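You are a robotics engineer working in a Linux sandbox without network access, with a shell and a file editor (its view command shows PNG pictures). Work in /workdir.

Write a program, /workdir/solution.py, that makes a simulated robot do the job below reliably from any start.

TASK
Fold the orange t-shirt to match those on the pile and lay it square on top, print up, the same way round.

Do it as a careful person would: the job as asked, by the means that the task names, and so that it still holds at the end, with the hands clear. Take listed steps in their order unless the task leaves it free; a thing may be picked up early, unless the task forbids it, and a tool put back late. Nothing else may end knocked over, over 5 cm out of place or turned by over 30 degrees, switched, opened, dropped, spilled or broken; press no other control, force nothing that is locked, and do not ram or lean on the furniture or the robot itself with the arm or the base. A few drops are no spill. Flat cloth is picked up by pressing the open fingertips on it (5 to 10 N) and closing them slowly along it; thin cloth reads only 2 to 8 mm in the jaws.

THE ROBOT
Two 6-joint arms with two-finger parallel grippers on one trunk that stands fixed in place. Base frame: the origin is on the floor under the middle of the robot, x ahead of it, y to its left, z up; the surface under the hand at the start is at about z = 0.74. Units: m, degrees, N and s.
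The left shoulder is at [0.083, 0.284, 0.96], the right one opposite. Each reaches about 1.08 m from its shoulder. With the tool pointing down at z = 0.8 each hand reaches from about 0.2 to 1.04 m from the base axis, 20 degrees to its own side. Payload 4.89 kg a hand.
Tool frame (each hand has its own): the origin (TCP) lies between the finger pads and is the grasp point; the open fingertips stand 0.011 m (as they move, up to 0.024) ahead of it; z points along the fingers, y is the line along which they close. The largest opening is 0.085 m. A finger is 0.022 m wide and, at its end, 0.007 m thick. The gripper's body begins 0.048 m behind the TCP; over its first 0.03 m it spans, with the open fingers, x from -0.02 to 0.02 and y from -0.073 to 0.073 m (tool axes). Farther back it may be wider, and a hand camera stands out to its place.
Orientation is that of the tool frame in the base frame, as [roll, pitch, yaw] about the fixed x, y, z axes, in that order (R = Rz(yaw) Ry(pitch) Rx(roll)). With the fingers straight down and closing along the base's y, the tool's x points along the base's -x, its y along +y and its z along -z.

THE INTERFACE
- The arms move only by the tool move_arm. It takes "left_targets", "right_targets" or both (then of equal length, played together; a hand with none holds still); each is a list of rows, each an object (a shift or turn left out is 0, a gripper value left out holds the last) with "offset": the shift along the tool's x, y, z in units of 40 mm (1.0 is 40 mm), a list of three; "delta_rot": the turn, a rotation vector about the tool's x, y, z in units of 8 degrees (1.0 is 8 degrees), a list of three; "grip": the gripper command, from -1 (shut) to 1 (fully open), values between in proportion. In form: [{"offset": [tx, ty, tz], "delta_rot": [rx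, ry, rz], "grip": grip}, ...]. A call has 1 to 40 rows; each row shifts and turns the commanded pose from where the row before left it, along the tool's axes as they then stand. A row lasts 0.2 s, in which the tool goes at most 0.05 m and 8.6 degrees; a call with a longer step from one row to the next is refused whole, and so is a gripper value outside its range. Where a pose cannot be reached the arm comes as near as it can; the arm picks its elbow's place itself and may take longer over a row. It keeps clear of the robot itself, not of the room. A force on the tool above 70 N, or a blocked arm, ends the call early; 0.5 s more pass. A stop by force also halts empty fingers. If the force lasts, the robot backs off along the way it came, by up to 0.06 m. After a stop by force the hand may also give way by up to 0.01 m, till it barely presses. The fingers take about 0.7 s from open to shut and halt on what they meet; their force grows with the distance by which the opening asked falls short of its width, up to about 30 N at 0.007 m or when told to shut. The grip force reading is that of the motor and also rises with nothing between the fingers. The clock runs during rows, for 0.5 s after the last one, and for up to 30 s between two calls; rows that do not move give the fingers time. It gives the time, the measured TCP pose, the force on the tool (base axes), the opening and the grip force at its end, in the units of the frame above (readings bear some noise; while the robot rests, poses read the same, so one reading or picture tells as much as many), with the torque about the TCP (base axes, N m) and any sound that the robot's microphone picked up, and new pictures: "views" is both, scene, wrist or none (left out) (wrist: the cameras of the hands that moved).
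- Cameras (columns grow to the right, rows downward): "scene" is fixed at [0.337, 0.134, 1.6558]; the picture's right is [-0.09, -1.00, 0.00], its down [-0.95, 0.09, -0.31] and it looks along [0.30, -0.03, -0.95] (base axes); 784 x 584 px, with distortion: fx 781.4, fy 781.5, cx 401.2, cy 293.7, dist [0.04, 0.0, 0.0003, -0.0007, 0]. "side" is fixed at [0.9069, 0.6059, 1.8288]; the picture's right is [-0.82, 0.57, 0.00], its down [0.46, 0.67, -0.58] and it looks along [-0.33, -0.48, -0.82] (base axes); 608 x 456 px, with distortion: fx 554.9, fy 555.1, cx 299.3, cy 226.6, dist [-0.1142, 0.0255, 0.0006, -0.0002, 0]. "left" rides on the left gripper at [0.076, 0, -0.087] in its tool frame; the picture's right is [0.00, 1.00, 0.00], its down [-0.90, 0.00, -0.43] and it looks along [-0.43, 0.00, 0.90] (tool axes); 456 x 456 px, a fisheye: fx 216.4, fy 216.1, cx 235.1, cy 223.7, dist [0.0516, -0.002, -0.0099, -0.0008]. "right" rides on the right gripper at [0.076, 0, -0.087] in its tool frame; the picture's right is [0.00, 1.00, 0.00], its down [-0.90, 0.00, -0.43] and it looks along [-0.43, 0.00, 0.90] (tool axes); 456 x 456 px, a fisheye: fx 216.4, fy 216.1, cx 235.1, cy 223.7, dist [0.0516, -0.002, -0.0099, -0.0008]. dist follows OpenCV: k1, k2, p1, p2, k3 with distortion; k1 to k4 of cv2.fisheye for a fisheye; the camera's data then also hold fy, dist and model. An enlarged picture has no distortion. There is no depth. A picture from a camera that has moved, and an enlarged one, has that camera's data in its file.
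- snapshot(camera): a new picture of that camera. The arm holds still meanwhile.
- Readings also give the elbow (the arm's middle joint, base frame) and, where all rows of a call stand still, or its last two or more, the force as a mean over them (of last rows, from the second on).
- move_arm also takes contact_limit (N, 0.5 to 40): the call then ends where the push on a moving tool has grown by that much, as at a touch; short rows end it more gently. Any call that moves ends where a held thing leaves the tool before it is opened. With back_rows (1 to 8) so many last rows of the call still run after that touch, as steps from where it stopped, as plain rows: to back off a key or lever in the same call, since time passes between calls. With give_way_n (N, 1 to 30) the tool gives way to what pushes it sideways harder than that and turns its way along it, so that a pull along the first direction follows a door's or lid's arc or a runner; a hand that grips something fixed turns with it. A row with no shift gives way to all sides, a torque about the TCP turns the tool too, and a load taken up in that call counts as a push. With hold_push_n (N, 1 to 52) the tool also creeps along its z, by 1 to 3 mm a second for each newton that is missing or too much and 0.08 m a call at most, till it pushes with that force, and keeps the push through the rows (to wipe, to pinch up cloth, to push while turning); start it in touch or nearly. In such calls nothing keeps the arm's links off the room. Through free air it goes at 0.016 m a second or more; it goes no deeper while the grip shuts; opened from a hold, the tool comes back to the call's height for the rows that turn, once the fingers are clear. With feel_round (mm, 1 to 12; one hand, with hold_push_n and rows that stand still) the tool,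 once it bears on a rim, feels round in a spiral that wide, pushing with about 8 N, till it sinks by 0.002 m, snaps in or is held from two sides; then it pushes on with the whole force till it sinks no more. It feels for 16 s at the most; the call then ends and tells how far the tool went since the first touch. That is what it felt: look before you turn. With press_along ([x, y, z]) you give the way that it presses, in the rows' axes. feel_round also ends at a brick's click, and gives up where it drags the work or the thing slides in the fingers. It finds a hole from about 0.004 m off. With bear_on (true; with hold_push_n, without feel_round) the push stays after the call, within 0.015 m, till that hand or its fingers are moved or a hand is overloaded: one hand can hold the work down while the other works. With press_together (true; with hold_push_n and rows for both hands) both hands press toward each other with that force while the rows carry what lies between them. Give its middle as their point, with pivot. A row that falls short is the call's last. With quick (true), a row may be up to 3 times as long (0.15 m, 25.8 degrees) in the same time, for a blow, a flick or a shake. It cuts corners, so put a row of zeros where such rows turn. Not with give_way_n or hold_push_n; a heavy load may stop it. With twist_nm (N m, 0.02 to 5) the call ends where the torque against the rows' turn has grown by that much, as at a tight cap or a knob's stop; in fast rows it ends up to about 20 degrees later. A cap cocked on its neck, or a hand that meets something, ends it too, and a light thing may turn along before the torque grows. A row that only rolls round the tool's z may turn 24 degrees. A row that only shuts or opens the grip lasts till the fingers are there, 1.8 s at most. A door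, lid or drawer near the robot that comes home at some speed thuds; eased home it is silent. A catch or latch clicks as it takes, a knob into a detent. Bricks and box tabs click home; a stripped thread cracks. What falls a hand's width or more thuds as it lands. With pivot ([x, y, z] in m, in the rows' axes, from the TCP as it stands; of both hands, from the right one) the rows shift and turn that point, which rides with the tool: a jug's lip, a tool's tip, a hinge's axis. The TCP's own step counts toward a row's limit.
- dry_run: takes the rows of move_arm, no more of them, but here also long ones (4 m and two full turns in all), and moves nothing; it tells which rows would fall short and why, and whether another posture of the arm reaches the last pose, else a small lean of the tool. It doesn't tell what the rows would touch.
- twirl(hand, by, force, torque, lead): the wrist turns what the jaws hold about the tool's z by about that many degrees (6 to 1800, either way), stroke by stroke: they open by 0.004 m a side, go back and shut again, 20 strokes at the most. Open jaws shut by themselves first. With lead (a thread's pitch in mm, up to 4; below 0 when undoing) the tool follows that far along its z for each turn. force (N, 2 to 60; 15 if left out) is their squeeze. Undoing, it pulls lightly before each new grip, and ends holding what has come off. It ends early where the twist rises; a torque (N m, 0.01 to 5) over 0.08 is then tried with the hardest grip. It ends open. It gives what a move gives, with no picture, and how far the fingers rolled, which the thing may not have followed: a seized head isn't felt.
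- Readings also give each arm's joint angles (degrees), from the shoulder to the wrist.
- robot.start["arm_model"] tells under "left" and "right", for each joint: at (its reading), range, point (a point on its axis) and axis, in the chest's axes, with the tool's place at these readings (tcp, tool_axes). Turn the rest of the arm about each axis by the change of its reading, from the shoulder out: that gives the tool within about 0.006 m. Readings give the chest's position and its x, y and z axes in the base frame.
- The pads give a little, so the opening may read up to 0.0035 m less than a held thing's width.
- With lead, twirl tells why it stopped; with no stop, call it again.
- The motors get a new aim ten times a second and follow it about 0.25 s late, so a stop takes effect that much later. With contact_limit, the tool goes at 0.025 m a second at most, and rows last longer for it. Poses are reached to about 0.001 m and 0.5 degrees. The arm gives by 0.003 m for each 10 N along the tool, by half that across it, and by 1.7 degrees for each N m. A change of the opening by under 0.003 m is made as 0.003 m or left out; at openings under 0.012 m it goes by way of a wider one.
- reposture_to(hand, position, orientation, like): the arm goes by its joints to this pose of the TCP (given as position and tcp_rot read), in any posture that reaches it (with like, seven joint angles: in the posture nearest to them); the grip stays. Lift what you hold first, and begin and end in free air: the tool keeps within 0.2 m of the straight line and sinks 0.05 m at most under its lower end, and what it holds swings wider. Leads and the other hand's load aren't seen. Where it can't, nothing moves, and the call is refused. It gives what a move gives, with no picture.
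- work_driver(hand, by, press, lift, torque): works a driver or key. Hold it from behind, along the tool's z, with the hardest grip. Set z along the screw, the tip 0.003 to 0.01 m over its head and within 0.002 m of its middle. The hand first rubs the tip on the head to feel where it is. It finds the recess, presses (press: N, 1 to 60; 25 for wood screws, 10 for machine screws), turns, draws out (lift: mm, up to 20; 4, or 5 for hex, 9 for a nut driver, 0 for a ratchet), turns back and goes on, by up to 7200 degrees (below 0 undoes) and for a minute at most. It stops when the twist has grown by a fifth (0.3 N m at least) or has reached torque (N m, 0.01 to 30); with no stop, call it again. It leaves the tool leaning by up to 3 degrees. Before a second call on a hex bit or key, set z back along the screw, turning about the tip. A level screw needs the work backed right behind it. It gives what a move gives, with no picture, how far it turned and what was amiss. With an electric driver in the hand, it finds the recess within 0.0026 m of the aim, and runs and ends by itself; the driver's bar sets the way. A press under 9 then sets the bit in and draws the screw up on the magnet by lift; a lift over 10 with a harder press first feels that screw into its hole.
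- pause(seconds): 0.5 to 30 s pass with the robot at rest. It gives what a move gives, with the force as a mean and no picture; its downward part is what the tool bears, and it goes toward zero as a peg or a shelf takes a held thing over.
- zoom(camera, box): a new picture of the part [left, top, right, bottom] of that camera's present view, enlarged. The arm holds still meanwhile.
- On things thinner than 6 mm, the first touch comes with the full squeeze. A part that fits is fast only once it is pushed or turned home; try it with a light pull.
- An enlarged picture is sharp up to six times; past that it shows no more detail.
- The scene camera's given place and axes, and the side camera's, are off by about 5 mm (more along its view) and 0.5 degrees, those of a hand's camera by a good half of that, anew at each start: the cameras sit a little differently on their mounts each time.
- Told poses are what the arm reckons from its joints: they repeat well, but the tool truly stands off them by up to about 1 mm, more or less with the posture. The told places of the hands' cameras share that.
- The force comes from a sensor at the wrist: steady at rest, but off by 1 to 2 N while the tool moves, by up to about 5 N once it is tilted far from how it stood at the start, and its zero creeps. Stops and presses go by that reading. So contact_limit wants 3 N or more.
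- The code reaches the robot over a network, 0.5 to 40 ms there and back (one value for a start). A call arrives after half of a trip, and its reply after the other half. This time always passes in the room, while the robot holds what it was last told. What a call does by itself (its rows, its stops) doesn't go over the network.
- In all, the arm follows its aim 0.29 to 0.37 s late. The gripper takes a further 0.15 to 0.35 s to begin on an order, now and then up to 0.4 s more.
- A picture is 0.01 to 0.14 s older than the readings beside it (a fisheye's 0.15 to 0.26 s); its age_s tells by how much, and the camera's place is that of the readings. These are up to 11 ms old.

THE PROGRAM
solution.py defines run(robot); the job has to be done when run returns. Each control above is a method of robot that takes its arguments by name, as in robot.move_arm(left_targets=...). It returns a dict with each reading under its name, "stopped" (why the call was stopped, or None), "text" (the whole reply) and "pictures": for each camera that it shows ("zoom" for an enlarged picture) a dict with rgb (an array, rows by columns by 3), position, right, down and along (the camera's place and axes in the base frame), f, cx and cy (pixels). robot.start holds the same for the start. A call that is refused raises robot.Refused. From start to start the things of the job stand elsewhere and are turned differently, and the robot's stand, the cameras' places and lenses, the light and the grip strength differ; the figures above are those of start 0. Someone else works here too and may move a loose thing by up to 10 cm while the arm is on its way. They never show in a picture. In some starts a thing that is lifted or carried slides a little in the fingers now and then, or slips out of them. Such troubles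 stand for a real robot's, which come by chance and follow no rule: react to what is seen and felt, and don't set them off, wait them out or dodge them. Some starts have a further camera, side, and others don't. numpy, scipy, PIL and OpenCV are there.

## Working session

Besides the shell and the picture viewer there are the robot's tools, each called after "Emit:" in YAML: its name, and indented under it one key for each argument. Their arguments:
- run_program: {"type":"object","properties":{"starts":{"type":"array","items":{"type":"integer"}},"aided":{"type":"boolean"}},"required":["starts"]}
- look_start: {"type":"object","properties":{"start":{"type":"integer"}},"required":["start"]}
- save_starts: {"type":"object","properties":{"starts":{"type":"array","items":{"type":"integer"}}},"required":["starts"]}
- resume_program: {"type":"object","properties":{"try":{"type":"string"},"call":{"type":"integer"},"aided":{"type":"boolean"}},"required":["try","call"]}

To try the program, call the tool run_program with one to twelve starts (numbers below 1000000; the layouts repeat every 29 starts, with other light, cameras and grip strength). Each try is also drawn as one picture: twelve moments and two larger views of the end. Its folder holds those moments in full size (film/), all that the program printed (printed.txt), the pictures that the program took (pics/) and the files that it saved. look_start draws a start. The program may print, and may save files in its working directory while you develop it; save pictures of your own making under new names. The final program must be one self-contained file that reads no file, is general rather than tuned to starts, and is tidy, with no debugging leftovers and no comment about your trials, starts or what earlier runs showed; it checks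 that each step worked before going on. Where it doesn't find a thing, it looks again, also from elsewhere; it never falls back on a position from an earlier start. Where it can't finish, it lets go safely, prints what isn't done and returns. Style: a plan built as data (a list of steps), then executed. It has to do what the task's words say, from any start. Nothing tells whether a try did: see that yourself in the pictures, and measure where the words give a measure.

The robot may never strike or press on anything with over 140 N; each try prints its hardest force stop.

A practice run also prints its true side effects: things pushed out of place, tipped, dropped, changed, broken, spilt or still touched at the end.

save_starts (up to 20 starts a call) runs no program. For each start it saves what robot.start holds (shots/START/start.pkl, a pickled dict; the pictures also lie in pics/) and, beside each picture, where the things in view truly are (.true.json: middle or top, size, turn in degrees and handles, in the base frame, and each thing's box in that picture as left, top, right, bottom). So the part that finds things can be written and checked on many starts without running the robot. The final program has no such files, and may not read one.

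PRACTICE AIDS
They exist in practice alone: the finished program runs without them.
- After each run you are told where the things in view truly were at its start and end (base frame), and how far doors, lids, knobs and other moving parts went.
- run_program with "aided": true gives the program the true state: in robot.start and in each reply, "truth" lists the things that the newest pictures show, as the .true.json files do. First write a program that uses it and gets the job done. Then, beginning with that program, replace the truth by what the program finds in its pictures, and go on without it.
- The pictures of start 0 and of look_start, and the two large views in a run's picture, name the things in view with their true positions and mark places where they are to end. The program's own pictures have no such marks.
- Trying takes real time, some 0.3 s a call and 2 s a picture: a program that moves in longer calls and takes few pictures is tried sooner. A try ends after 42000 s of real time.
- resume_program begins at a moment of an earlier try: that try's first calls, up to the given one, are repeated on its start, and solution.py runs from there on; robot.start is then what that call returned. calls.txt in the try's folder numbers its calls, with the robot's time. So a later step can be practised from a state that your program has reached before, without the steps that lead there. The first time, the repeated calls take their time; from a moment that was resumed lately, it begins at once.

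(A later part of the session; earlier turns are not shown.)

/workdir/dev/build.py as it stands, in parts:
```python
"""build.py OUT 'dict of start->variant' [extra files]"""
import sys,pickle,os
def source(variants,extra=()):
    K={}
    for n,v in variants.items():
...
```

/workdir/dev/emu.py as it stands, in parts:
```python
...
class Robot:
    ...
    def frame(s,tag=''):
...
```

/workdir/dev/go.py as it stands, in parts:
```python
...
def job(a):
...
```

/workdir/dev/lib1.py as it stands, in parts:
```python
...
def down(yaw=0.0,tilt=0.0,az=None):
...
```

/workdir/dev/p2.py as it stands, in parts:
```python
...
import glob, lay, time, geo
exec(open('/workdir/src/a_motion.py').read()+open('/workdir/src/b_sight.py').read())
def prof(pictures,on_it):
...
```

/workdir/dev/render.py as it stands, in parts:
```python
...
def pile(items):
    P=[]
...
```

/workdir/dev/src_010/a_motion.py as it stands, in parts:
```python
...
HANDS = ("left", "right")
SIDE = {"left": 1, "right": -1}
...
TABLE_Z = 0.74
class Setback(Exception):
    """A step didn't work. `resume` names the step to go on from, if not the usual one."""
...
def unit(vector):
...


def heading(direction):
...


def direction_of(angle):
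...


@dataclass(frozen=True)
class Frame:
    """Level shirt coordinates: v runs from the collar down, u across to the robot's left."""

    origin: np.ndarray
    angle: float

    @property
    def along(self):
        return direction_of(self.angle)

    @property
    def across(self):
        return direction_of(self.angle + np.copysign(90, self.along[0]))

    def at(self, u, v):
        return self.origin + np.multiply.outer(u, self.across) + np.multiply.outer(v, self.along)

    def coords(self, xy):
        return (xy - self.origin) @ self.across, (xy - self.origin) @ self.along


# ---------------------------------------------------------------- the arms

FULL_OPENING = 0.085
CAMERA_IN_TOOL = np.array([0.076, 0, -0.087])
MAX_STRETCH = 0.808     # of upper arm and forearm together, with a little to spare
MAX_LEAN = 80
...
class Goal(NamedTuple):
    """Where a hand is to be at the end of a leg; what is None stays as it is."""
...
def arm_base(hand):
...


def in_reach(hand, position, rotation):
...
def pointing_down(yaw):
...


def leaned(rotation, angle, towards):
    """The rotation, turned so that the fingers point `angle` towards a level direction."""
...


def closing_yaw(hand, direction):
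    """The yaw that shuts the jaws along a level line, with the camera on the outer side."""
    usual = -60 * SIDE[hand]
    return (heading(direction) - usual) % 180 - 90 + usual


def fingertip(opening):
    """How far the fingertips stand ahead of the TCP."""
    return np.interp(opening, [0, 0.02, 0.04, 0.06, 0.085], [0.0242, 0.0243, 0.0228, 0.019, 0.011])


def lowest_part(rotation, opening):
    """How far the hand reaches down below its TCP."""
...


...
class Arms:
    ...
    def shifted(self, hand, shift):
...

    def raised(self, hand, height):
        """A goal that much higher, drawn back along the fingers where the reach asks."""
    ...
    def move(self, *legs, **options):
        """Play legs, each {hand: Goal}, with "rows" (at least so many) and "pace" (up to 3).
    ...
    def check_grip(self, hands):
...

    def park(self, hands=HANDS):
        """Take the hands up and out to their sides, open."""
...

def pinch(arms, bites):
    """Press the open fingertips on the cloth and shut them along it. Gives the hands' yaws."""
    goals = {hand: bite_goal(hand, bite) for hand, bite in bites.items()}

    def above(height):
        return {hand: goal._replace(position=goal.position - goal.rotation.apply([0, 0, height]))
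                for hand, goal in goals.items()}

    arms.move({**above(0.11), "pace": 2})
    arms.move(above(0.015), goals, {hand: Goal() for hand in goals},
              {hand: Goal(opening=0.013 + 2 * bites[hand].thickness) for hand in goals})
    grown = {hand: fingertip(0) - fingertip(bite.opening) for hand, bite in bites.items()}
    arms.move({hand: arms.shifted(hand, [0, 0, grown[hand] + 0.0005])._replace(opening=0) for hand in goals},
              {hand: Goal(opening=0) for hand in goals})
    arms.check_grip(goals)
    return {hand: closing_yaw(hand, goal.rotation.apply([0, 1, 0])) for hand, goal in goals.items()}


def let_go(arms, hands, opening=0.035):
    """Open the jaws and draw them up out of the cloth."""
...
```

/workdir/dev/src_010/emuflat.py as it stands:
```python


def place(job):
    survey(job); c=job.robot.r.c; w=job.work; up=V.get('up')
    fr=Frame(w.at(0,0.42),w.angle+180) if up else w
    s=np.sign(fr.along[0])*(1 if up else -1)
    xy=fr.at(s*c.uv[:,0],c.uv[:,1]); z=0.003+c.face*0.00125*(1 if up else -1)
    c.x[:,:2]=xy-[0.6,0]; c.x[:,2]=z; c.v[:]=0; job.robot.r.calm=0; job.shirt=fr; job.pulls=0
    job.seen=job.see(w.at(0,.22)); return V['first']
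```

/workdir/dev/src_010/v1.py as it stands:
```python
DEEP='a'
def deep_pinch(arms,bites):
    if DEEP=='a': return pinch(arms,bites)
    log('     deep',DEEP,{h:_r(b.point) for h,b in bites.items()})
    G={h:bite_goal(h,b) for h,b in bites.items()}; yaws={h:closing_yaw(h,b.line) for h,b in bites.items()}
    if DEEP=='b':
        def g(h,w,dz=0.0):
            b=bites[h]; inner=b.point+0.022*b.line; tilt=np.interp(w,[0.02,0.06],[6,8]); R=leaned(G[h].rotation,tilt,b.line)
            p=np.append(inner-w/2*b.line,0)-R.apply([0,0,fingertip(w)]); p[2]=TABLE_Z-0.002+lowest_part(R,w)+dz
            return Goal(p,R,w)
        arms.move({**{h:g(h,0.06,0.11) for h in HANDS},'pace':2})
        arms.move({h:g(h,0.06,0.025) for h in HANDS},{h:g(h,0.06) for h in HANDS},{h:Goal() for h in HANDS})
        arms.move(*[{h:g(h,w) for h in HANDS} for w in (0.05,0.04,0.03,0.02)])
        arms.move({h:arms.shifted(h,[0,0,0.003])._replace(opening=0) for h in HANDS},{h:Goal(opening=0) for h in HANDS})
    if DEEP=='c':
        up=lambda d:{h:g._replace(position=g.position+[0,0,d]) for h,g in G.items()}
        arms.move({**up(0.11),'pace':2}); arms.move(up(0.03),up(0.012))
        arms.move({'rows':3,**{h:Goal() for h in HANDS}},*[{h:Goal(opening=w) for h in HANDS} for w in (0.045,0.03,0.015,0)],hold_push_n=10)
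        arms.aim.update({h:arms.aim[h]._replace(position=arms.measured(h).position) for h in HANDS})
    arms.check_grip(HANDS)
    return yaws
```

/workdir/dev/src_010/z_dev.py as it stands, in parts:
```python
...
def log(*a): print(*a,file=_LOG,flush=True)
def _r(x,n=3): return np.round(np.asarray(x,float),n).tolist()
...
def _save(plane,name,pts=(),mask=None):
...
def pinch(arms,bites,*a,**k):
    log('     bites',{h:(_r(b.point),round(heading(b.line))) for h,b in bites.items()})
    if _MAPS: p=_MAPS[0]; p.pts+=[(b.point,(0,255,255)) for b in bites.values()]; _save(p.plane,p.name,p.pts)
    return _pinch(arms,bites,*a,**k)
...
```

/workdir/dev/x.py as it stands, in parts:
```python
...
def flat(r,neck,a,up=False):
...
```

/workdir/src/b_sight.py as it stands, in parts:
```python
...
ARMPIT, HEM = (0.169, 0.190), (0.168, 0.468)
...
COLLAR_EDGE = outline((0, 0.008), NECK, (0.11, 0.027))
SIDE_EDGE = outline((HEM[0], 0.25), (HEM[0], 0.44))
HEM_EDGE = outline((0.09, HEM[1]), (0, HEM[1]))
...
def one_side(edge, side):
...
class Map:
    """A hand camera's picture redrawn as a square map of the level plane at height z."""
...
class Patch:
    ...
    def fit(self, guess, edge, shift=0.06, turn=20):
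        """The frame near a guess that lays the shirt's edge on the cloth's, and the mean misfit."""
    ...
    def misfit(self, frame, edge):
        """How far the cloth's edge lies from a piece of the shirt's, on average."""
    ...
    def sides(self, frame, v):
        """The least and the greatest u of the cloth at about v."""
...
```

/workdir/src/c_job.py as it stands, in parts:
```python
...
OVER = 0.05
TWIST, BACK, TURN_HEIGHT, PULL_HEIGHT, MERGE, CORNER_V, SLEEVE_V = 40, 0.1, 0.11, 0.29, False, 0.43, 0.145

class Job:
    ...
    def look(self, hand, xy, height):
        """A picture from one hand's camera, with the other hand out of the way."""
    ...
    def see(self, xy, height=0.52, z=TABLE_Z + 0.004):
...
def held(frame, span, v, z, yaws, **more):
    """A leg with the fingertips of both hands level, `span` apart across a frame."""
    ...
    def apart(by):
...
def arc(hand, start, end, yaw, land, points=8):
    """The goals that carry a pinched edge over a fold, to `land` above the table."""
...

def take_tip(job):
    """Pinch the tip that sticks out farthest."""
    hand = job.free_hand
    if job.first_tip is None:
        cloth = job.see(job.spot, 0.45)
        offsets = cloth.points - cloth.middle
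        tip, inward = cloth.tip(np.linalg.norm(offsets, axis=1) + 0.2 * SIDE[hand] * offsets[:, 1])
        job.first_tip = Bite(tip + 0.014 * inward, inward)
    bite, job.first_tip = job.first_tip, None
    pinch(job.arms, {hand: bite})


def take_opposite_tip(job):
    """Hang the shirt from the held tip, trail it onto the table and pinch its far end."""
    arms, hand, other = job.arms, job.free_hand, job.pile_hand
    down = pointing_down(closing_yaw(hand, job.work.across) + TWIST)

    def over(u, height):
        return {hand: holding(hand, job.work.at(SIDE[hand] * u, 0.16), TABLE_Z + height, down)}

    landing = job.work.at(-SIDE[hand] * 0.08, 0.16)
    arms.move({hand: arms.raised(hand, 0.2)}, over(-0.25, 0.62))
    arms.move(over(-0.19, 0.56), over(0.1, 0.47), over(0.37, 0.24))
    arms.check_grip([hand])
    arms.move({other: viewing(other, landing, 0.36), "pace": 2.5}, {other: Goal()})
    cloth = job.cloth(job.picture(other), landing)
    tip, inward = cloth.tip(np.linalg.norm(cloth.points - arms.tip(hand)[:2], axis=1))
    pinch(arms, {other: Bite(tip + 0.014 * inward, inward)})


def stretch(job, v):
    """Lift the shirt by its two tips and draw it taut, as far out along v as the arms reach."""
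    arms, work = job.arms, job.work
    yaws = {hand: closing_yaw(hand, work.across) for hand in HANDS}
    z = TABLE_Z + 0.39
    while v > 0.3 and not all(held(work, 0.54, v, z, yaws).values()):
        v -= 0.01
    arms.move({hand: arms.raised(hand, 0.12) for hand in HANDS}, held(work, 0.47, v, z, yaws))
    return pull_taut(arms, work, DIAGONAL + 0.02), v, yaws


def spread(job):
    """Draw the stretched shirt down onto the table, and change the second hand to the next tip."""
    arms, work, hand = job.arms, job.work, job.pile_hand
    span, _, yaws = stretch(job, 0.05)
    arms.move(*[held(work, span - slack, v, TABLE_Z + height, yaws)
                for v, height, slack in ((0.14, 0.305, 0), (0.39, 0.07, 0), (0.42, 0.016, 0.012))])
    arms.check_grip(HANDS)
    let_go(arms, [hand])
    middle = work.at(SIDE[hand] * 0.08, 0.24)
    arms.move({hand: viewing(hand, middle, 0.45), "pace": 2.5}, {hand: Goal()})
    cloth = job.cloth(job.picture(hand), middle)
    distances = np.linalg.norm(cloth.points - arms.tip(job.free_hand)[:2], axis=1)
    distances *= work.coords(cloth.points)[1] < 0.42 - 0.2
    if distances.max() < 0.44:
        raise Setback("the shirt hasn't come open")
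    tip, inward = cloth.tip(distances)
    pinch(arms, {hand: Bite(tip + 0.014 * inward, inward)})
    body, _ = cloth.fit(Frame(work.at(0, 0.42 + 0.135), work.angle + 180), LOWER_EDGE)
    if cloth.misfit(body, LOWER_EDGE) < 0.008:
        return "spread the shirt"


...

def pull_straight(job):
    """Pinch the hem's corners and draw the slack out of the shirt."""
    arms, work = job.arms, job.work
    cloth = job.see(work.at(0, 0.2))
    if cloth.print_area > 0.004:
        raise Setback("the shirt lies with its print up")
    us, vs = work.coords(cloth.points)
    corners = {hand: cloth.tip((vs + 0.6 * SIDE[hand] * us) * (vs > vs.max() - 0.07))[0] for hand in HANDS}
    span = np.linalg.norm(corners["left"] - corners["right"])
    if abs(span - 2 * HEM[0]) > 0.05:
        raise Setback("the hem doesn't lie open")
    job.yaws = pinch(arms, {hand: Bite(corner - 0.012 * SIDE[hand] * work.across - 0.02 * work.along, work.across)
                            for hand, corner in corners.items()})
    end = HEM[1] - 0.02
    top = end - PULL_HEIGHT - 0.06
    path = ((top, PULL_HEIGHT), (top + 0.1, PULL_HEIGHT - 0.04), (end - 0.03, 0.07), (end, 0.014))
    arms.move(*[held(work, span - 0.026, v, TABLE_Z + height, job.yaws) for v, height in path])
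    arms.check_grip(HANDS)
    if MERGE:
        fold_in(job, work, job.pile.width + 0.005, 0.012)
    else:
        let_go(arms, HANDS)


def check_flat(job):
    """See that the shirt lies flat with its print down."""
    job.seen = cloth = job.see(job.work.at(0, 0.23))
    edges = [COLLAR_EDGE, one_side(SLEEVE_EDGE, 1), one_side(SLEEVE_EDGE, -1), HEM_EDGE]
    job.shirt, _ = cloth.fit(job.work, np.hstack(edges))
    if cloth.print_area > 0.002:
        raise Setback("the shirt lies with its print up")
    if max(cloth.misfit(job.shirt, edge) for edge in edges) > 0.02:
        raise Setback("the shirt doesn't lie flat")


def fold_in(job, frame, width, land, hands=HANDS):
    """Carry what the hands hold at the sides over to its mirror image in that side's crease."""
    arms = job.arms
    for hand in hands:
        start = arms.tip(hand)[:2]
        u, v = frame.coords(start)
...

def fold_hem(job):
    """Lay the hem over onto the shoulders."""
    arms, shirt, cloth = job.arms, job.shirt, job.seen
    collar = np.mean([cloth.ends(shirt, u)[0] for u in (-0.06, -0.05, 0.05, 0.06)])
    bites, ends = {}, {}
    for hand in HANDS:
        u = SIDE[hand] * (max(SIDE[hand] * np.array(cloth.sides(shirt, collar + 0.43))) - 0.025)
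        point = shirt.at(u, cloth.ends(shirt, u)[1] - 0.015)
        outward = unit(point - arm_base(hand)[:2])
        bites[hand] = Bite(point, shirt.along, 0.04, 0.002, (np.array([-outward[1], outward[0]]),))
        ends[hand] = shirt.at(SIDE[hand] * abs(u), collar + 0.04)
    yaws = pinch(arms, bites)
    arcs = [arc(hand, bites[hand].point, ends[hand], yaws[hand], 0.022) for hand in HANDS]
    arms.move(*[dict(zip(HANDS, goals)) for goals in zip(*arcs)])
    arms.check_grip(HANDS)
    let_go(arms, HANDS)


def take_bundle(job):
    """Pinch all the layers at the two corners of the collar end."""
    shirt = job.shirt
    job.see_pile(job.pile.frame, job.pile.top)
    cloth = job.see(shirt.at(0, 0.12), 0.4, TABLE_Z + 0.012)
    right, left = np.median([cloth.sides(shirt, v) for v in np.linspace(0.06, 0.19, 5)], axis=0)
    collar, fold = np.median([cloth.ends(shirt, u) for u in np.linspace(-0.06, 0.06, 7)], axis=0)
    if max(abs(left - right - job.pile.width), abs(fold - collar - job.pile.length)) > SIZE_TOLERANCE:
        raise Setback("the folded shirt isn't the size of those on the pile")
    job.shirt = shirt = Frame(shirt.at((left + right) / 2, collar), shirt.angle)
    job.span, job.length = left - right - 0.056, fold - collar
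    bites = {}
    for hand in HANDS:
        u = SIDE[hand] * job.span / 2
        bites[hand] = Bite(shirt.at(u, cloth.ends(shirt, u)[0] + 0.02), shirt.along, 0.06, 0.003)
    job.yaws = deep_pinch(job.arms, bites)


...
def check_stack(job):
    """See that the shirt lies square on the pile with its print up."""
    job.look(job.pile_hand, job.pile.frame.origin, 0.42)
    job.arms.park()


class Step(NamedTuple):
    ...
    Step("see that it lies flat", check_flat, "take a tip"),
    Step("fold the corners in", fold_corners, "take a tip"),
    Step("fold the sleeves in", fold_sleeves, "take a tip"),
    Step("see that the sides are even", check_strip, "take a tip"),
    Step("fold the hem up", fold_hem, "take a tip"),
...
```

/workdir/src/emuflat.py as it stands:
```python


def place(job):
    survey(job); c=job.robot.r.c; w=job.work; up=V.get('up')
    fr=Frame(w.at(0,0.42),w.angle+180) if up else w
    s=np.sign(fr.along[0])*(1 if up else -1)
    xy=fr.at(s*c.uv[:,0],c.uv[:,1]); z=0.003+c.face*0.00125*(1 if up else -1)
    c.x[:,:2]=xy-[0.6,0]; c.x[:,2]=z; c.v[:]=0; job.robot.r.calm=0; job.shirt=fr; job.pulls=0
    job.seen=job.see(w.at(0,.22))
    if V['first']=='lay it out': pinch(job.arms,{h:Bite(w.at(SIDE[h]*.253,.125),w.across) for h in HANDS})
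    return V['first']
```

View /workdir/view/a.jpg

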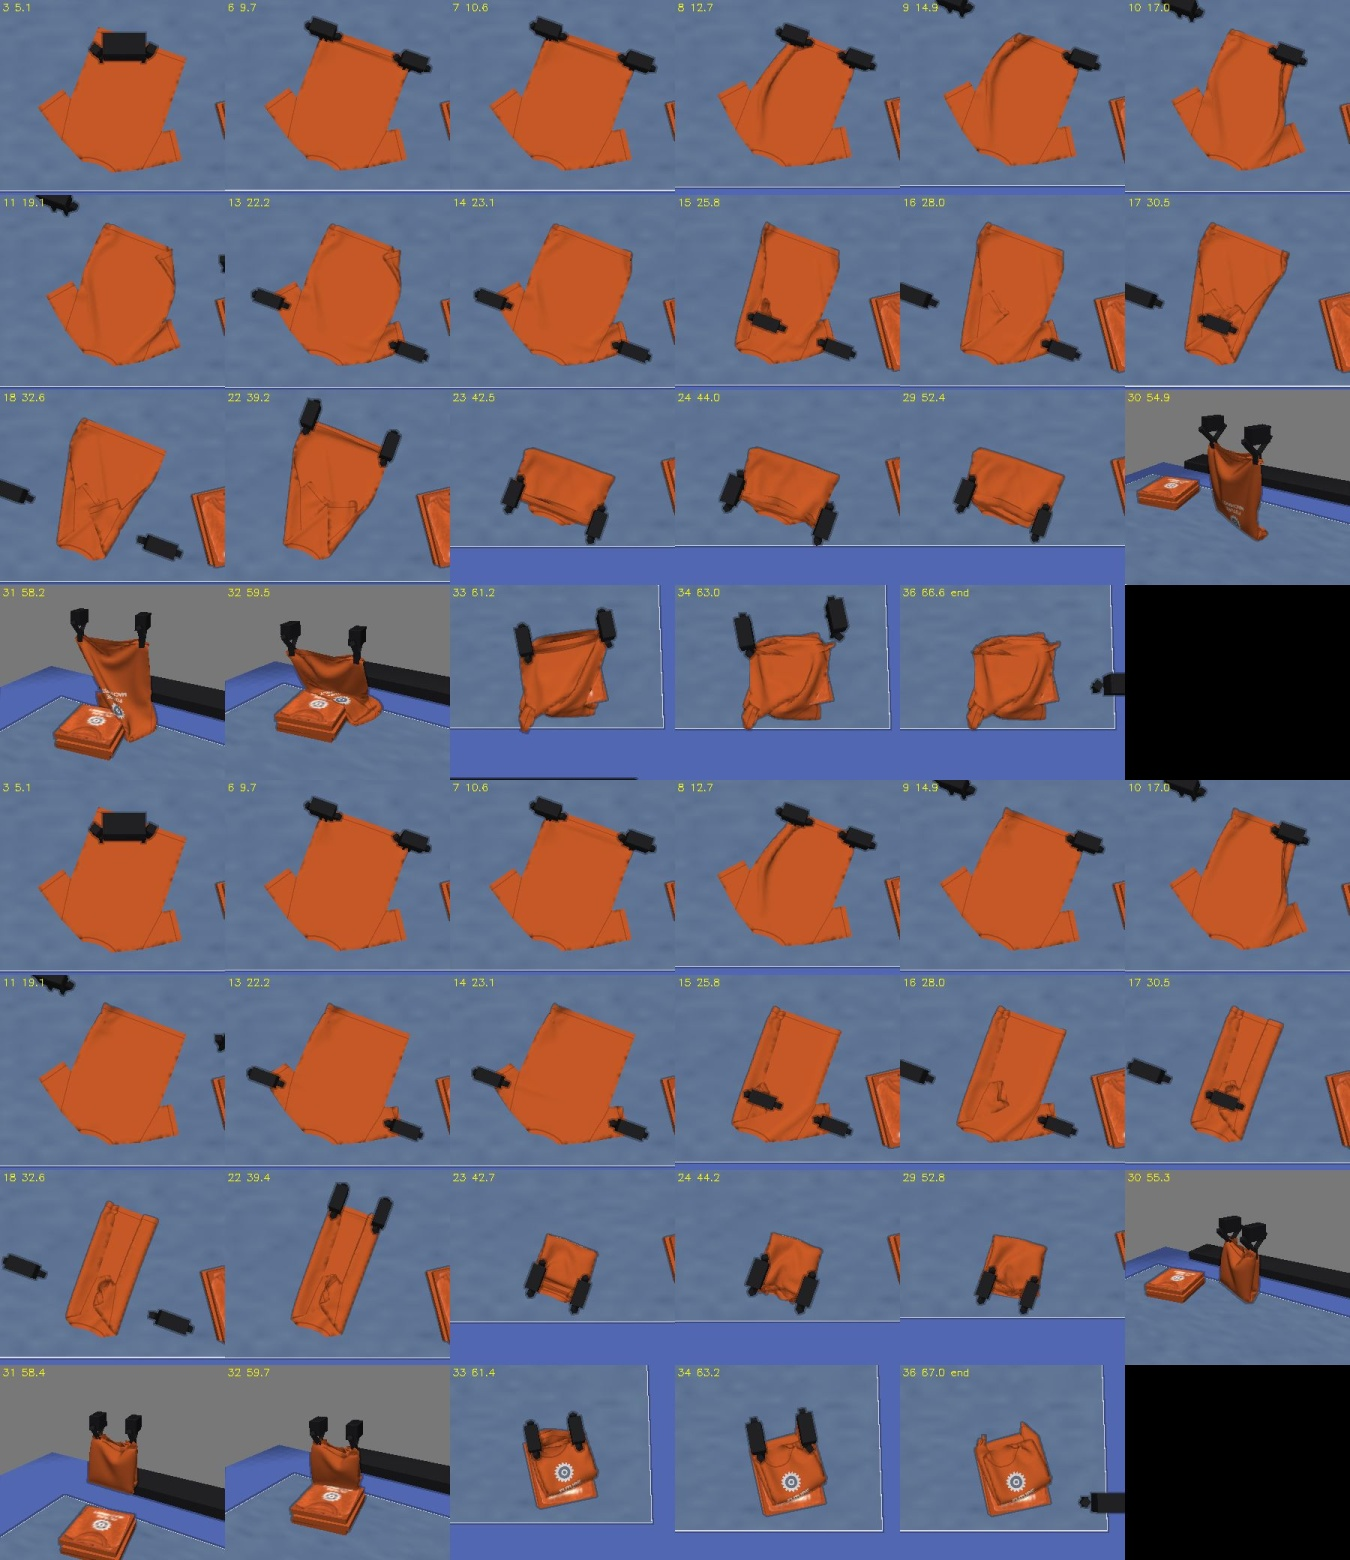

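```bash
cd /workdir && python3 - <<'E'
import cv2,glob,numpy as np
F=['010_start24/m057_check_flat.png','010_start24/m066_fold_sleeves.png','010_start24/m075_fold_corners.png','010_start16/m060_check_flat.png','010_start16/m069_fold_sleeves.png','010_start16/m076_fold_corners.png']
ims=[cv2.resize(cv2.imread('runs/'+f)[75:-75,75:-75],(540,540),interpolation=cv2.INTER_CUBIC) for f in F]
cv2.imwrite('view/a.jpg',np.vstack([np.hstack(ims[:3]),np.hstack(ims[3:])]))
E
sed -n '/== fold_sleeves/,$p' runs/010_start24/log.txt | cut -c1-190; ls runs/010_start24/pics | tail -5
```

```text
== fold_sleeves
     bites {'left': ([0.64, 0.367], 72), 'right': ([0.512, -0.035], 72)}
#58 [2921] t=117.7 n=6 L [0.64, 0.369, 0.874] F[0.0, -1.0, 0.0] w35.2/0 R [0.514, -0.034, 0.874] F[-0.0, -0.0, 0.0] w35.2/0 
#59 [3006] t=121.2 n=6 L [0.641, 0.367, 0.766] F[0.0, -2.0, 8.0] w11.1/1 R [0.513, -0.035, 0.766] F[1.0, 1.0, 7.0] w11.8/1 
#60 [3052] t=122.4 n=2 L [0.641, 0.367, 0.766] F[-1.0, -1.0, 4.0] w4.1/9 R [0.513, -0.035, 0.766] F[0.0, 2.0, 2.0] w4.1/5 
#61 [3139] t=124.7 n=8 L [0.583, 0.186, 0.777] F[0.0, 0.0, 0.0] w4.1/9 
#62 [3217] t=127.3 n=6 L [0.655, 0.414, 0.919] F[-0.0, -0.0, -0.0] w34.8/0 
#63 [3288] t=129.6 n=8 R [0.57, 0.144, 0.779] F[-0.0, -1.0, 0.0] w3.7/4 
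#64 [3336] t=132.0 n=6 R [0.496, -0.085, 0.918] F[-0.0, -1.0, -0.0] w34.8/0 
#65 [3341] t=134.1 n=7 L [0.698, 0.149, 1.172] F[-0.0, -0.0, 0.0] w85.1/0 R [0.448, -0.521, 1.148] F[-1.0, 0.0, -0.0] w85.1/0 
#66 snapshot {'camera': 'left'}
     tee [[0.889, 0.188, 0.757], [0.785, -0.069, 0.751], [0.535, 0.092, 0.754], [0.583, 0.249, 0.758]] [0.419, 0.22, 0.742] 0.774
     area 0.1067 print 0.0000 [0.639, 0.14]
== fold_corners
     bites {'left': ([0.845, 0.205], 72), 'right': ([0.762, -0.058], 72)}
#67 [3347] t=137.3 n=7 L [0.846, 0.206, 0.874] F[1.0, -0.0, 0.0] w35.2/0 R [0.764, -0.059, 0.876] F[-0.0, -1.0, -0.0] w35.2/0 
#68 [3524] t=144.5 n=6 L [0.845, 0.205, 0.767] F[-2.0, 0.0, 8.0] w12.6/3 R [0.762, -0.056, 0.766] F[-0.0, 1.0, 5.0] w13.7/2 
#69 [3568] t=146.3 n=2 L [0.845, 0.205, 0.767] F[-1.0, -1.0, 5.0] w5.2/6 R [0.762, -0.057, 0.766] F[-0.0, 1.0, 3.0] w3.3/11 
#70 [3641] t=149.6 n=8 L [0.84, 0.192, 0.776] F[0.0, -0.0, 1.0] w5.2/5 
#71 [3703] t=152.2 n=6 L [0.913, 0.421, 0.916] F[0.0, -1.0, -0.0] w35.2/0 
#72 [3777] t=155.5 n=8 R [0.788, 0.029, 0.776] F[-1.0, 0.0, -0.0] w3.3/12 
#73 [3810] t=158.2 n=6 R [0.715, -0.2, 0.915] F[-1.0, -1.0, -0.0] w35.2/0 
#74 [3815] t=160.2 n=6 L [0.699, 0.149, 1.172] F[-0.0, 0.0, 0.0] w85.1/0 R [0.45, -0.519, 1.148] F[-0.0, -0.0, -0.0] w85.1/0 
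#75 snapshot {'camera': 'left'}
     tee [[0.884, 0.176, 0.756], [0.812, 0.031, 0.753], [0.535, 0.09, 0.754], [0.584, 0.25, 0.758]] [0.419, 0.22, 0.742] 0.774
     area 0.1026 print 0.0000 [0.634, 0.146]
== fold_hem
     bites {'left': ([0.857, 0.174], -16), 'right': ([0.81, 0.002], -16)}
#76 [3822] t=163.7 n=8 L [0.858, 0.174, 0.876] F[0.0, -1.0, 0.0] w40.3/0 R [0.811, 0.002, 0.877] F[-0.0, -0.0, -0.0] w40.0/0 
#77 [3872] t=166.9 n=6 L [0.858, 0.174, 0.768] F[-1.0, -0.0, 7.0] w14.4/2 R [0.811, 0.003, 0.768] F[-1.0, -0.0, 6.0] w15.2/3 
#78 [3908] t=168.8 n=2 L [0.858, 0.174, 0.768] F[0.0, 0.0, 4.0] w6.7/11 R [0.811, 0.003, 0.769] F[-1.0, -0.0, 4.0] w6.3/8 
#79 [3983] t=173.2 n=14 L [0.473, 0.29, 0.784] F[0.0, -1.0, 1.0] w6.7/11 R [0.422, 0.118, 0.786] F[-0.0, 0.0, 0.0] w5.9/7 
#80 [4012] t=175.2 n=3 L [0.472, 0.289, 0.874] F[0.0, 0.0, 1.0] w34.8/0 R [0.422, 0.118, 0.875] F[-0.0, -0.0, -1.0] w35.2/0 
== take_bundle
cut
079_scene.png
080_scene.json
080_scene.png
081_scene.json
081_scene.png
```

View /workdir/view/a.jpg

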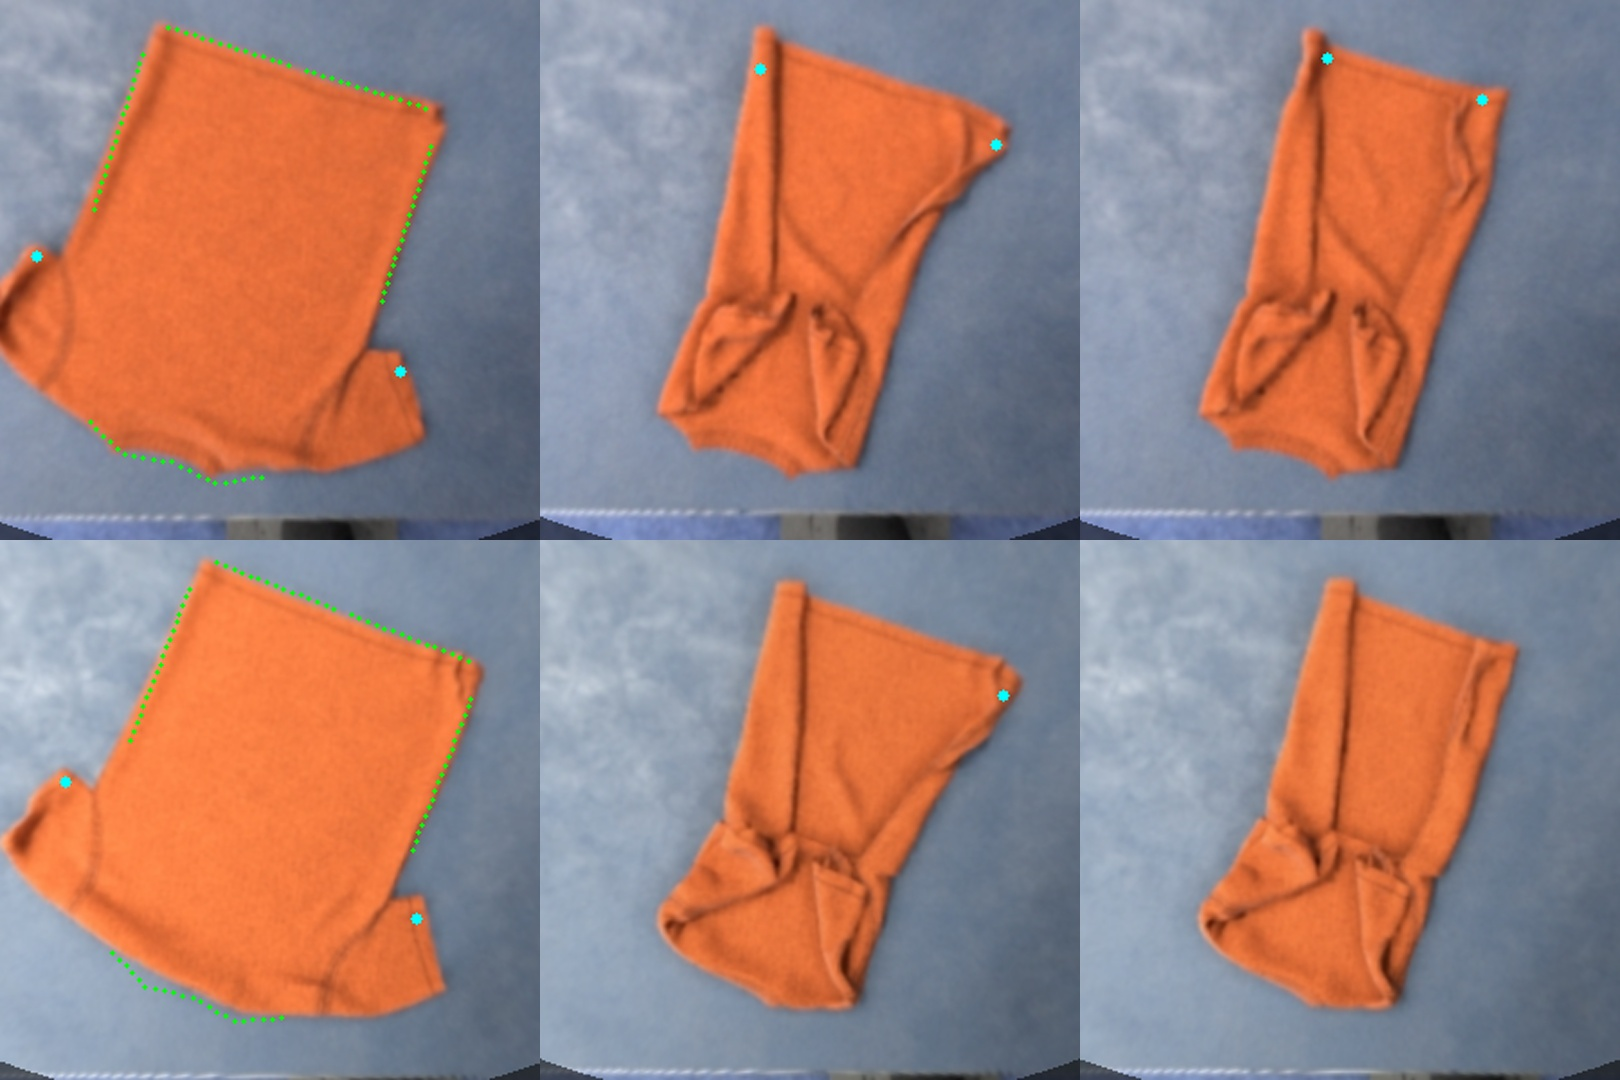

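```bash
cd /workdir && python3 - <<'E'
s=open('src/a_motion.py').read()
a=s.index('def closing_yaw'); b=s.index('def fingertip')
s=s[:a]+'''def closing_yaw(direction, near=0.0):
    """The yaw that shuts the jaws along a level line: of the two, the one nearer to `near`."""
    return (heading(direction) - near) % 180 - 90 + near


'''+s[b:]
a=s.index('@dataclass\nclass Bite'); b=s.index('def pinch(')
s=s[:a]+'''@dataclass
class Bite:
    """A pinch: where the jaws meet, the yaws that will do, and how much cloth lies there."""

    point: np.ndarray
    yaws: tuple
    opening: float = 0.035
    thickness: float = 0.0


def bite_goal(hand, bite):
    """The goal with both open fingertips on the cloth, leaning about their line if need be, and its yaw."""
    for lean in range(0, 43, 3):
        for yaw in bite.yaws:
            towards = direction_of(yaw)
            towards *= np.sign(towards @ (bite.point - arm_base(hand)[:2]))
            rotation = leaned(pointing_down(yaw), lean, towards)
            position = np.append(bite.point, 0) - rotation.apply([0, 0, fingertip(bite.opening)])
            position[2] = TABLE_Z + bite.thickness + lowest_part(rotation, bite.opening)
            if in_reach(hand, position + [0, 0, 0.01], rotation):
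                return Goal(position, rotation, bite.opening), yaw
    raise Setback(f"the cloth lies out of the {hand} hand's reach")


'''+s[b:]
s=s.replace('''    goals = {hand: bite_goal(hand, bite) for hand, bite in bites.items()}
''','''    goals, yaws = {}, {}
    for hand, bite in bites.items():
        goals[hand], yaws[hand] = bite_goal(hand, bite)
''').replace('''    return {hand: closing_yaw(hand, goal.rotation.apply([0, 1, 0])) for hand, goal in goals.items()}''','''    return yaws''')
s=s.replace('MAX_STRETCH = 0.808','MAX_STRETCH = 0.806')
open('src/a_motion.py','w').write(s)

s=open('src/c_job.py').read()
s=s.replace('''def take_tip(job):''','''def tip_bite(cloth, measure):
    """A pinch of the tip at which a measure of the cloth's points is greatest."""
    tip, inward = cloth.tip(measure)
    return Bite(tip + 0.014 * inward, tuple(closing_yaw(inward) + turn for turn in (0, 30, -30)))


def take_tip(job):''')
s=s.replace('''        tip, inward = cloth.tip(np.linalg.norm(offsets, axis=1) + 0.2 * SIDE[hand] * offsets[:, 1])
        job.first_tip = Bite(tip + 0.014 * inward, inward)
''','''        job.first_tip = tip_bite(cloth, np.linalg.norm(offsets, axis=1) + 0.2 * SIDE[hand] * offsets[:, 1])
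''')
s=s.replace('closing_yaw(hand, job.work.across)','closing_yaw(job.work.across)').replace('closing_yaw(hand, work.across)','closing_yaw(work.across)')
s=s.replace('''    tip, inward = cloth.tip(np.linalg.norm(cloth.points - arms.tip(hand)[:2], axis=1))
    pinch(arms, {other: Bite(tip + 0.014 * inward, inward)})
''','''    pinch(arms, {other: tip_bite(cloth, np.linalg.norm(cloth.points - arms.tip(hand)[:2], axis=1))})
''')
s=s.replace('''    if distances.max() < 0.44:
        raise Setback("the shirt hasn't come open")
    tip, inward = cloth.tip(distances)
    pinch(arms, {hand: Bite(tip + 0.014 * inward, inward)})
''','''    if distances.max() < 0.42:
        raise Setback("the shirt hasn't come open")
    pinch(arms, {hand: tip_bite(cloth, distances)})
''')
a=s.index('def pull_straight'); b=s.index('def fold_hem')
s=s[:a]+'''def pull_straight(job):
    """Lift the hem by its corners, so that the slack falls out, and draw it down flat."""
    arms, work = job.arms, job.work
    cloth = job.see(work.at(0, 0.2))
    us, vs = work.coords(cloth.points)
    if cloth.print_area > 0.004:
        job.first_tip = tip_bite(cloth, SIDE[job.pile_hand] * us)
        raise Setback("the shirt lies with its print up")
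    corners = {hand: cloth.tip((vs + 0.6 * SIDE[hand] * us) * (vs > vs.max() - 0.07))[0] for hand in HANDS}
    span = np.linalg.norm(corners["left"] - corners["right"])
    if abs(span - 2 * HEM[0]) > 0.06:
        raise Setback("the hem doesn't lie open")
    yaws = pinch(arms, {hand: Bite(corner - 0.012 * SIDE[hand] * work.across - 0.014 * work.along,
                                   (closing_yaw(work.across),)) for hand, corner in corners.items()})
    end = HEM[1] - 0.014
    top = end - PULL_HEIGHT - 0.06
    path = ((top, PULL_HEIGHT), (top + 0.1, PULL_HEIGHT - 0.04), (end - 0.03, 0.07), (end, 0.014))
    arms.move(*[held(work, span - 0.026, v, TABLE_Z + height, yaws) for v, height in path])
    arms.check_grip(HANDS)
    let_go(arms, HANDS)


def check_flat(job):
    """See that the shirt lies flat with its print down."""
    job.seen = cloth = job.see(job.work.at(0, 0.23))
    edges = [COLLAR_EDGE, one_side(SIDE_EDGE, 1), one_side(SIDE_EDGE, -1), HEM_EDGE]
    job.shirt, _ = cloth.fit(job.work, np.hstack(edges))
    if cloth.print_area > 0.002:
        job.first_tip = tip_bite(cloth, SIDE[job.pile_hand] * job.work.coords(cloth.points)[0])
        raise Setback("the shirt lies with its print up")
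    if max(cloth.misfit(job.shirt, edge) for edge in edges) > FLAT:
        raise Setback("the shirt doesn't lie flat", "pull it straight")


def fold_in(job, places, inset, width):
    """Pinch the side edges, each hand at its v, and lay them over creases that lie `width` apart."""
    arms, shirt = job.arms, job.shirt
    bites, ends = {}, {}
    for hand, v in places.items():
        u = max(SIDE[hand] * np.array(job.seen.sides(shirt, v))) - inset
        bites[hand] = Bite(shirt.at(SIDE[hand] * u, v), (closing_yaw(shirt.across),))
        ends[hand] = shirt.at(SIDE[hand] * (width - u), v)
    yaws = pinch(arms, bites)
    for hand, bite in bites.items():
        arms.move(*[{hand: goal} for goal in arc(hand, bite.point, ends[hand], yaws[hand], 0.014)])
        arms.check_grip([hand])
        arms.move({hand: Goal(opening=0.035)}, {hand: arms.raised(hand, 0.09)},
                  {hand: arms.shifted(hand, np.append(SIDE[hand] * 0.22 * shirt.across, 0.12)), "pace": 2})


def fold_sleeves(job):
    """Draw each sleeve over to the middle, so that its side of the shirt folds in behind it."""
    fold_in(job, dict.fromkeys(HANDS, SLEEVE_V), 0.015, job.pile.width + SLEEVE_W)


def even_sides(job):
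    """Fold in what still stands out at the sides, until the shirt is as wide as the pile."""
    shirt, half = job.shirt, job.pile.width / 2
    vs = np.array([0.435, 0.38, 0.32, 0.26, 0.2, 0.15, 0.1, 0.065])
    for attempt in range(TRIMS + 1):
        job.seen = job.see(shirt.at(0, 0.23), z=TABLE_Z + 0.008)
        right, left = np.array([job.seen.sides(shirt, v) for v in vs]).T
        excess = {"left": left - half, "right": -right - half}
        log('     excess', _r(excess["left"]), _r(excess["right"]))
        places = {hand: vs[np.argmax(excess[hand] + 0.02 * vs)] for hand in HANDS if excess[hand].max() > 0.016}
        if not places:
            return
        if attempt < TRIMS:
            fold_in(job, places, 0.011, job.pile.width - 0.008)
    raise Setback("the sides aren't folded in evenly")


'''+s[b:]
s=s.replace('''        outward = unit(point - arm_base(hand)[:2])
        bites[hand] = Bite(point, shirt.along, 0.04, 0.002, (np.array([-outward[1], outward[0]]),))
''','''        choices = closing_yaw(shirt.along, -90 * SIDE[hand]), heading(point - arm_base(hand)[:2])
        bites[hand] = Bite(point, choices, 0.04, 0.002)
''')
s=s.replace('''        bites[hand] = Bite(shirt.at(u, cloth.ends(shirt, u)[0] + 0.02), shirt.along, 0.06, 0.003)
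    job.yaws = deep_pinch(job.arms, bites)''','''        yaw = closing_yaw(shirt.along, -90 * SIDE[hand])
        bites[hand] = Bite(shirt.at(u, cloth.ends(shirt, u)[0] + 0.02), (yaw,), 0.06, 0.003)
    log('     bundle', _r([left, right, collar, fold]))
    job.yaws = deep_pinch(job.arms, bites, shirt.along)''')
s=s.replace('''    Step("fold the corners in", fold_corners, "take a tip"),
''','').replace('Step("see that the sides are even", check_strip,','Step("even the sides", even_sides,')
s=s.replace('TWIST, BACK, TURN_HEIGHT, PULL_HEIGHT, MERGE, CORNER_V, SLEEVE_V = 40, 0.1, 0.11, 0.29, False, 0.43, 0.145','TWIST, BACK, TURN_HEIGHT, PULL_HEIGHT, SLEEVE_V, SLEEVE_W, FLAT, TRIMS = 25, 0.1, 0.11, 0.29, 0.14, 0.015, 0.02, 2')
s=s.replace('''    job.look(job.pile_hand, job.pile.frame.origin, 0.42)
    job.arms.park()''','''    pile = job.pile
    picture = job.look(job.pile_hand, pile.frame.origin, 0.42)
    _save(Map(picture, pile.frame.origin, 0.225, pile.top + 0.01, 0.001), 'm999_stack.png', [(pile.corners(), (0, 255, 0))])
    job.arms.park()''')
open('src/c_job.py','w').write(s)

s=open('src/v1.py').read()
s=s.replace('def deep_pinch(arms,bites):','def deep_pinch(arms,bites,line):').replace("G={h:bite_goal(h,b) for h,b in bites.items()}; yaws={h:closing_yaw(h,b.line) for h,b in bites.items()}","G={h:bite_goal(h,b)[0] for h,b in bites.items()}; yaws={h:b.yaws[0] for h,b in bites.items()}").replace('b.line','line')
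open('src/v1.py','w').write(s)
s=open('src/z_dev.py').read().replace('round(heading(b.line))','round(b.yaws[0])'); open('src/z_dev.py','w').write(s)
s=open('src/emuflat.py').read().replace('w.across) for h','(closing_yaw(w.across),)) for h'); open('src/emuflat.py','w').write(s)
E
rm -rf /tmp/e/*; time python3 dev/go.py "dict(setbacks=1,extra=('v1',),SIZE_TOLERANCE=.2,lenient=('evenly',))" 4:3:DEEP=\'b\' 6:1 2>&1 | grep -v '^$' | cut -c1-150; python3 dev/strips.py 30 '*' ; python3 -c "
import cv2,numpy as np,glob
a=[cv2.imread(f) for f in sorted(glob.glob('/tmp/e/*/film.jpg'))]
H=max(x.shape[0] for x in a); a=[np.pad(x,((0,H-x.shape[0]),(0,0),(0,0))) for x in a]
im=np.hstack(a); cv2.imwrite('view/a.jpg',cv2.resize(im,None,fx=.48,fy=.48,interpolation=cv2.INTER_AREA))"; grep -h -e excess -e bundle /tmp/e/*/log.txt
```

```text
4:3:DEEP='b' awake 83 t 133 box [-0.155 -0.149  0.142  0.164]
The shirt is folded and lies on the pile.
6:1 awake 50 t 71 box [-0.703 -0.287 -0.208  0.136]
Couldn't see that it lies flat: the shirt doesn't lie flat.
Couldn't pull it straight: the hem doesn't lie open.
Not done: pull it straight, see that it lies flat, fold the sleeves in, even the sides, fold the hem up, take the folded shirt, lay it on the pile, ch
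     excess [0.039, 0.029, 0.016, 0.003, -0.01, -0.019, -0.028, -0.032] [0.003, 0.003, 0.004, 0.004, 0.004, 0.006, 0.005, 0.004]
     excess [0.043, 0.034, 0.02, 0.007, -0.01, -0.021, -0.031, -0.034] [0.008, 0.011, 0.01, 0.01, 0.009, 0.009, 0.008, 0.005]
     excess [0.025, 0.021, 0.018, 0.007, -0.006, -0.019, -0.028, -0.032] [-0.005, 0.0, 0.006, 0.01, 0.011, 0.012, 0.009, 0.006]
== take_bundle
     bundle [0.13, -0.126, 0.021, 0.236]
real	2m40.374s
user	4m2.909s
sys	0m0.448s
```

View /workdir/view/a.jpg

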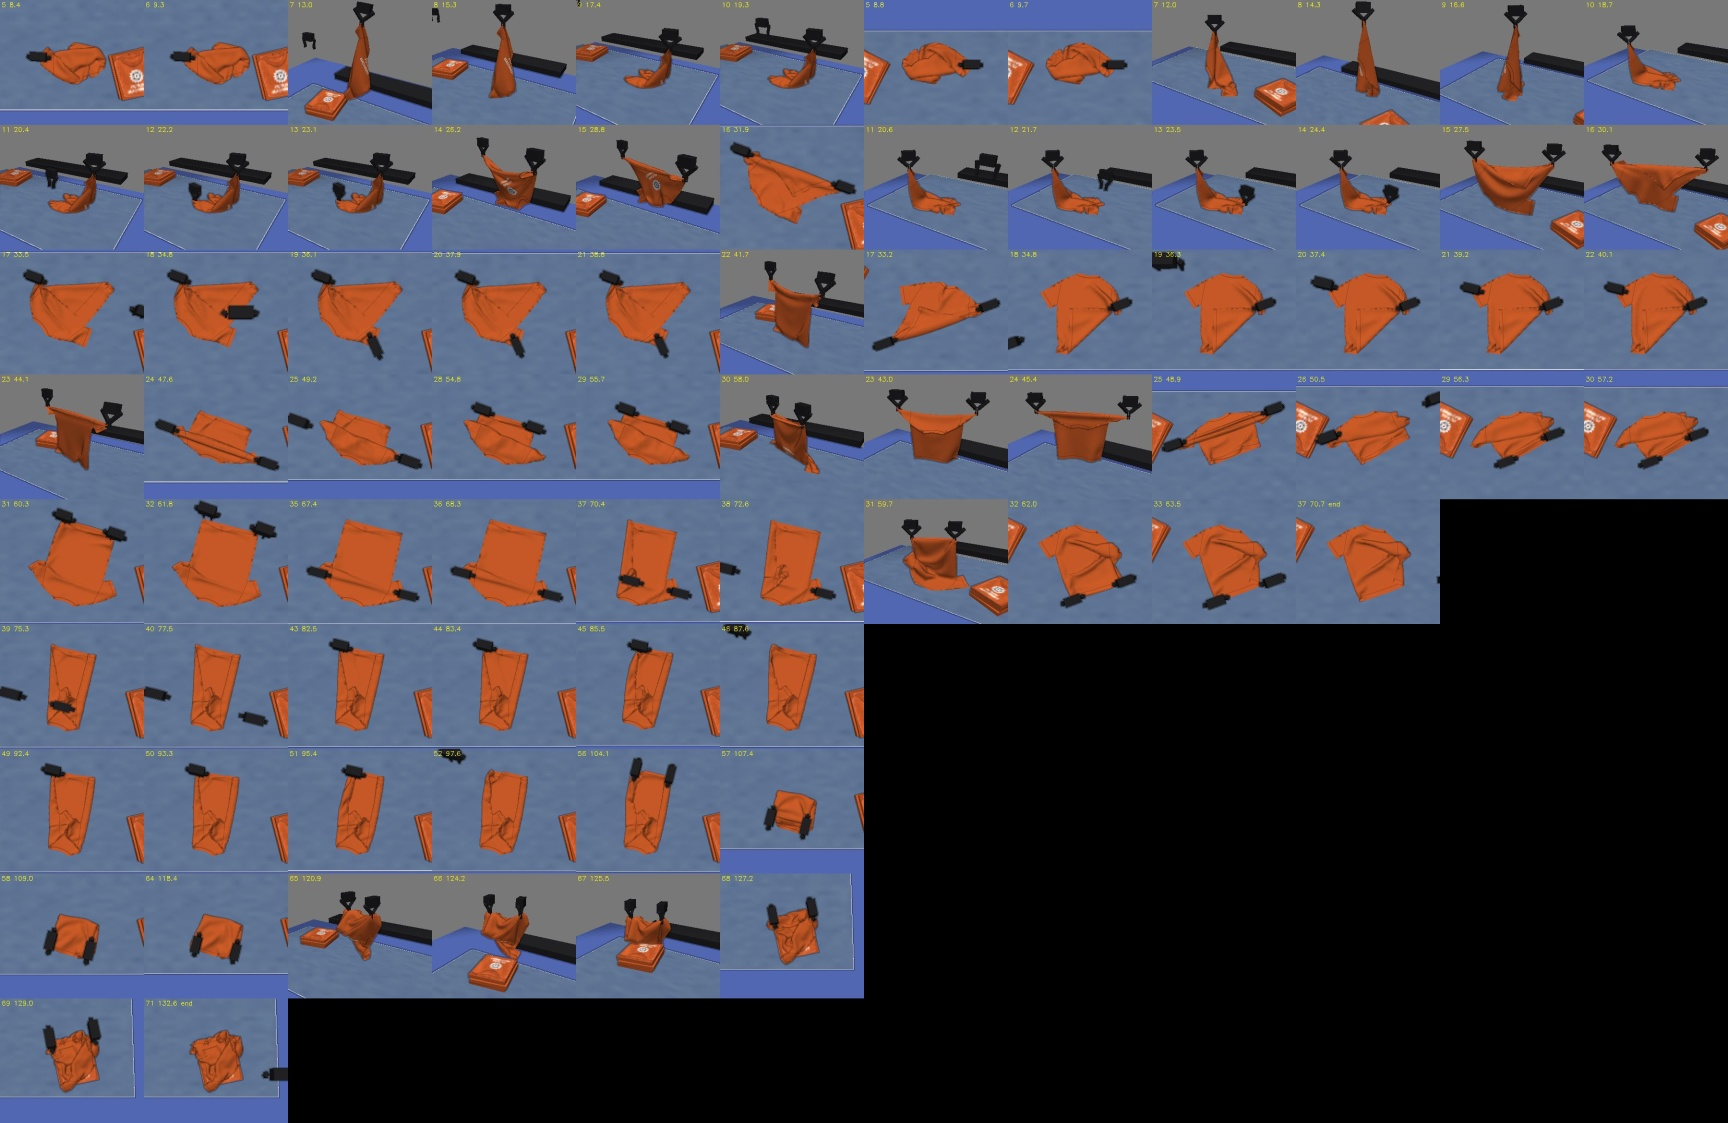

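```bash
cd /workdir && python3 dev/build.py "{'*':dict(setbacks=3,tmax=215,SIZE_TOLERANCE=0.2,lenient=('evenly',),views=('stack',),side=('stack','lay_out','pull_straight'),FLAT=0.025), 0:dict(DEEP='a'),4:dict(DEEP='b'),5:dict(DEEP='c'),6:dict(DEEP='a',BACK=0.06),9:dict(DEEP='b',BACK=0.06,PULL_HEIGHT=0.22),13:dict(DEEP='c',BACK=0.06),16:dict(DEEP='a',BACK=0,PULL_HEIGHT=0.34),19:dict(DEEP='b',BACK=0,PULL_HEIGHT=0.34),21:dict(DEEP='c',PULL_HEIGHT=0.22),24:dict(DEEP='c',BACK=0.06,PULL_HEIGHT=0.22,OVER=0.02),26:dict(DEEP='a',BACK=0.03,OVER=0.02),28:dict(DEEP='b',BACK=0.08,OVER=0.02)}" v1 && python3 -c "import ast;ast.parse(open('solution.py').read())" && rm -rf dev/src_011 && cp -r src dev/src_011
```

```text
(no output)
```

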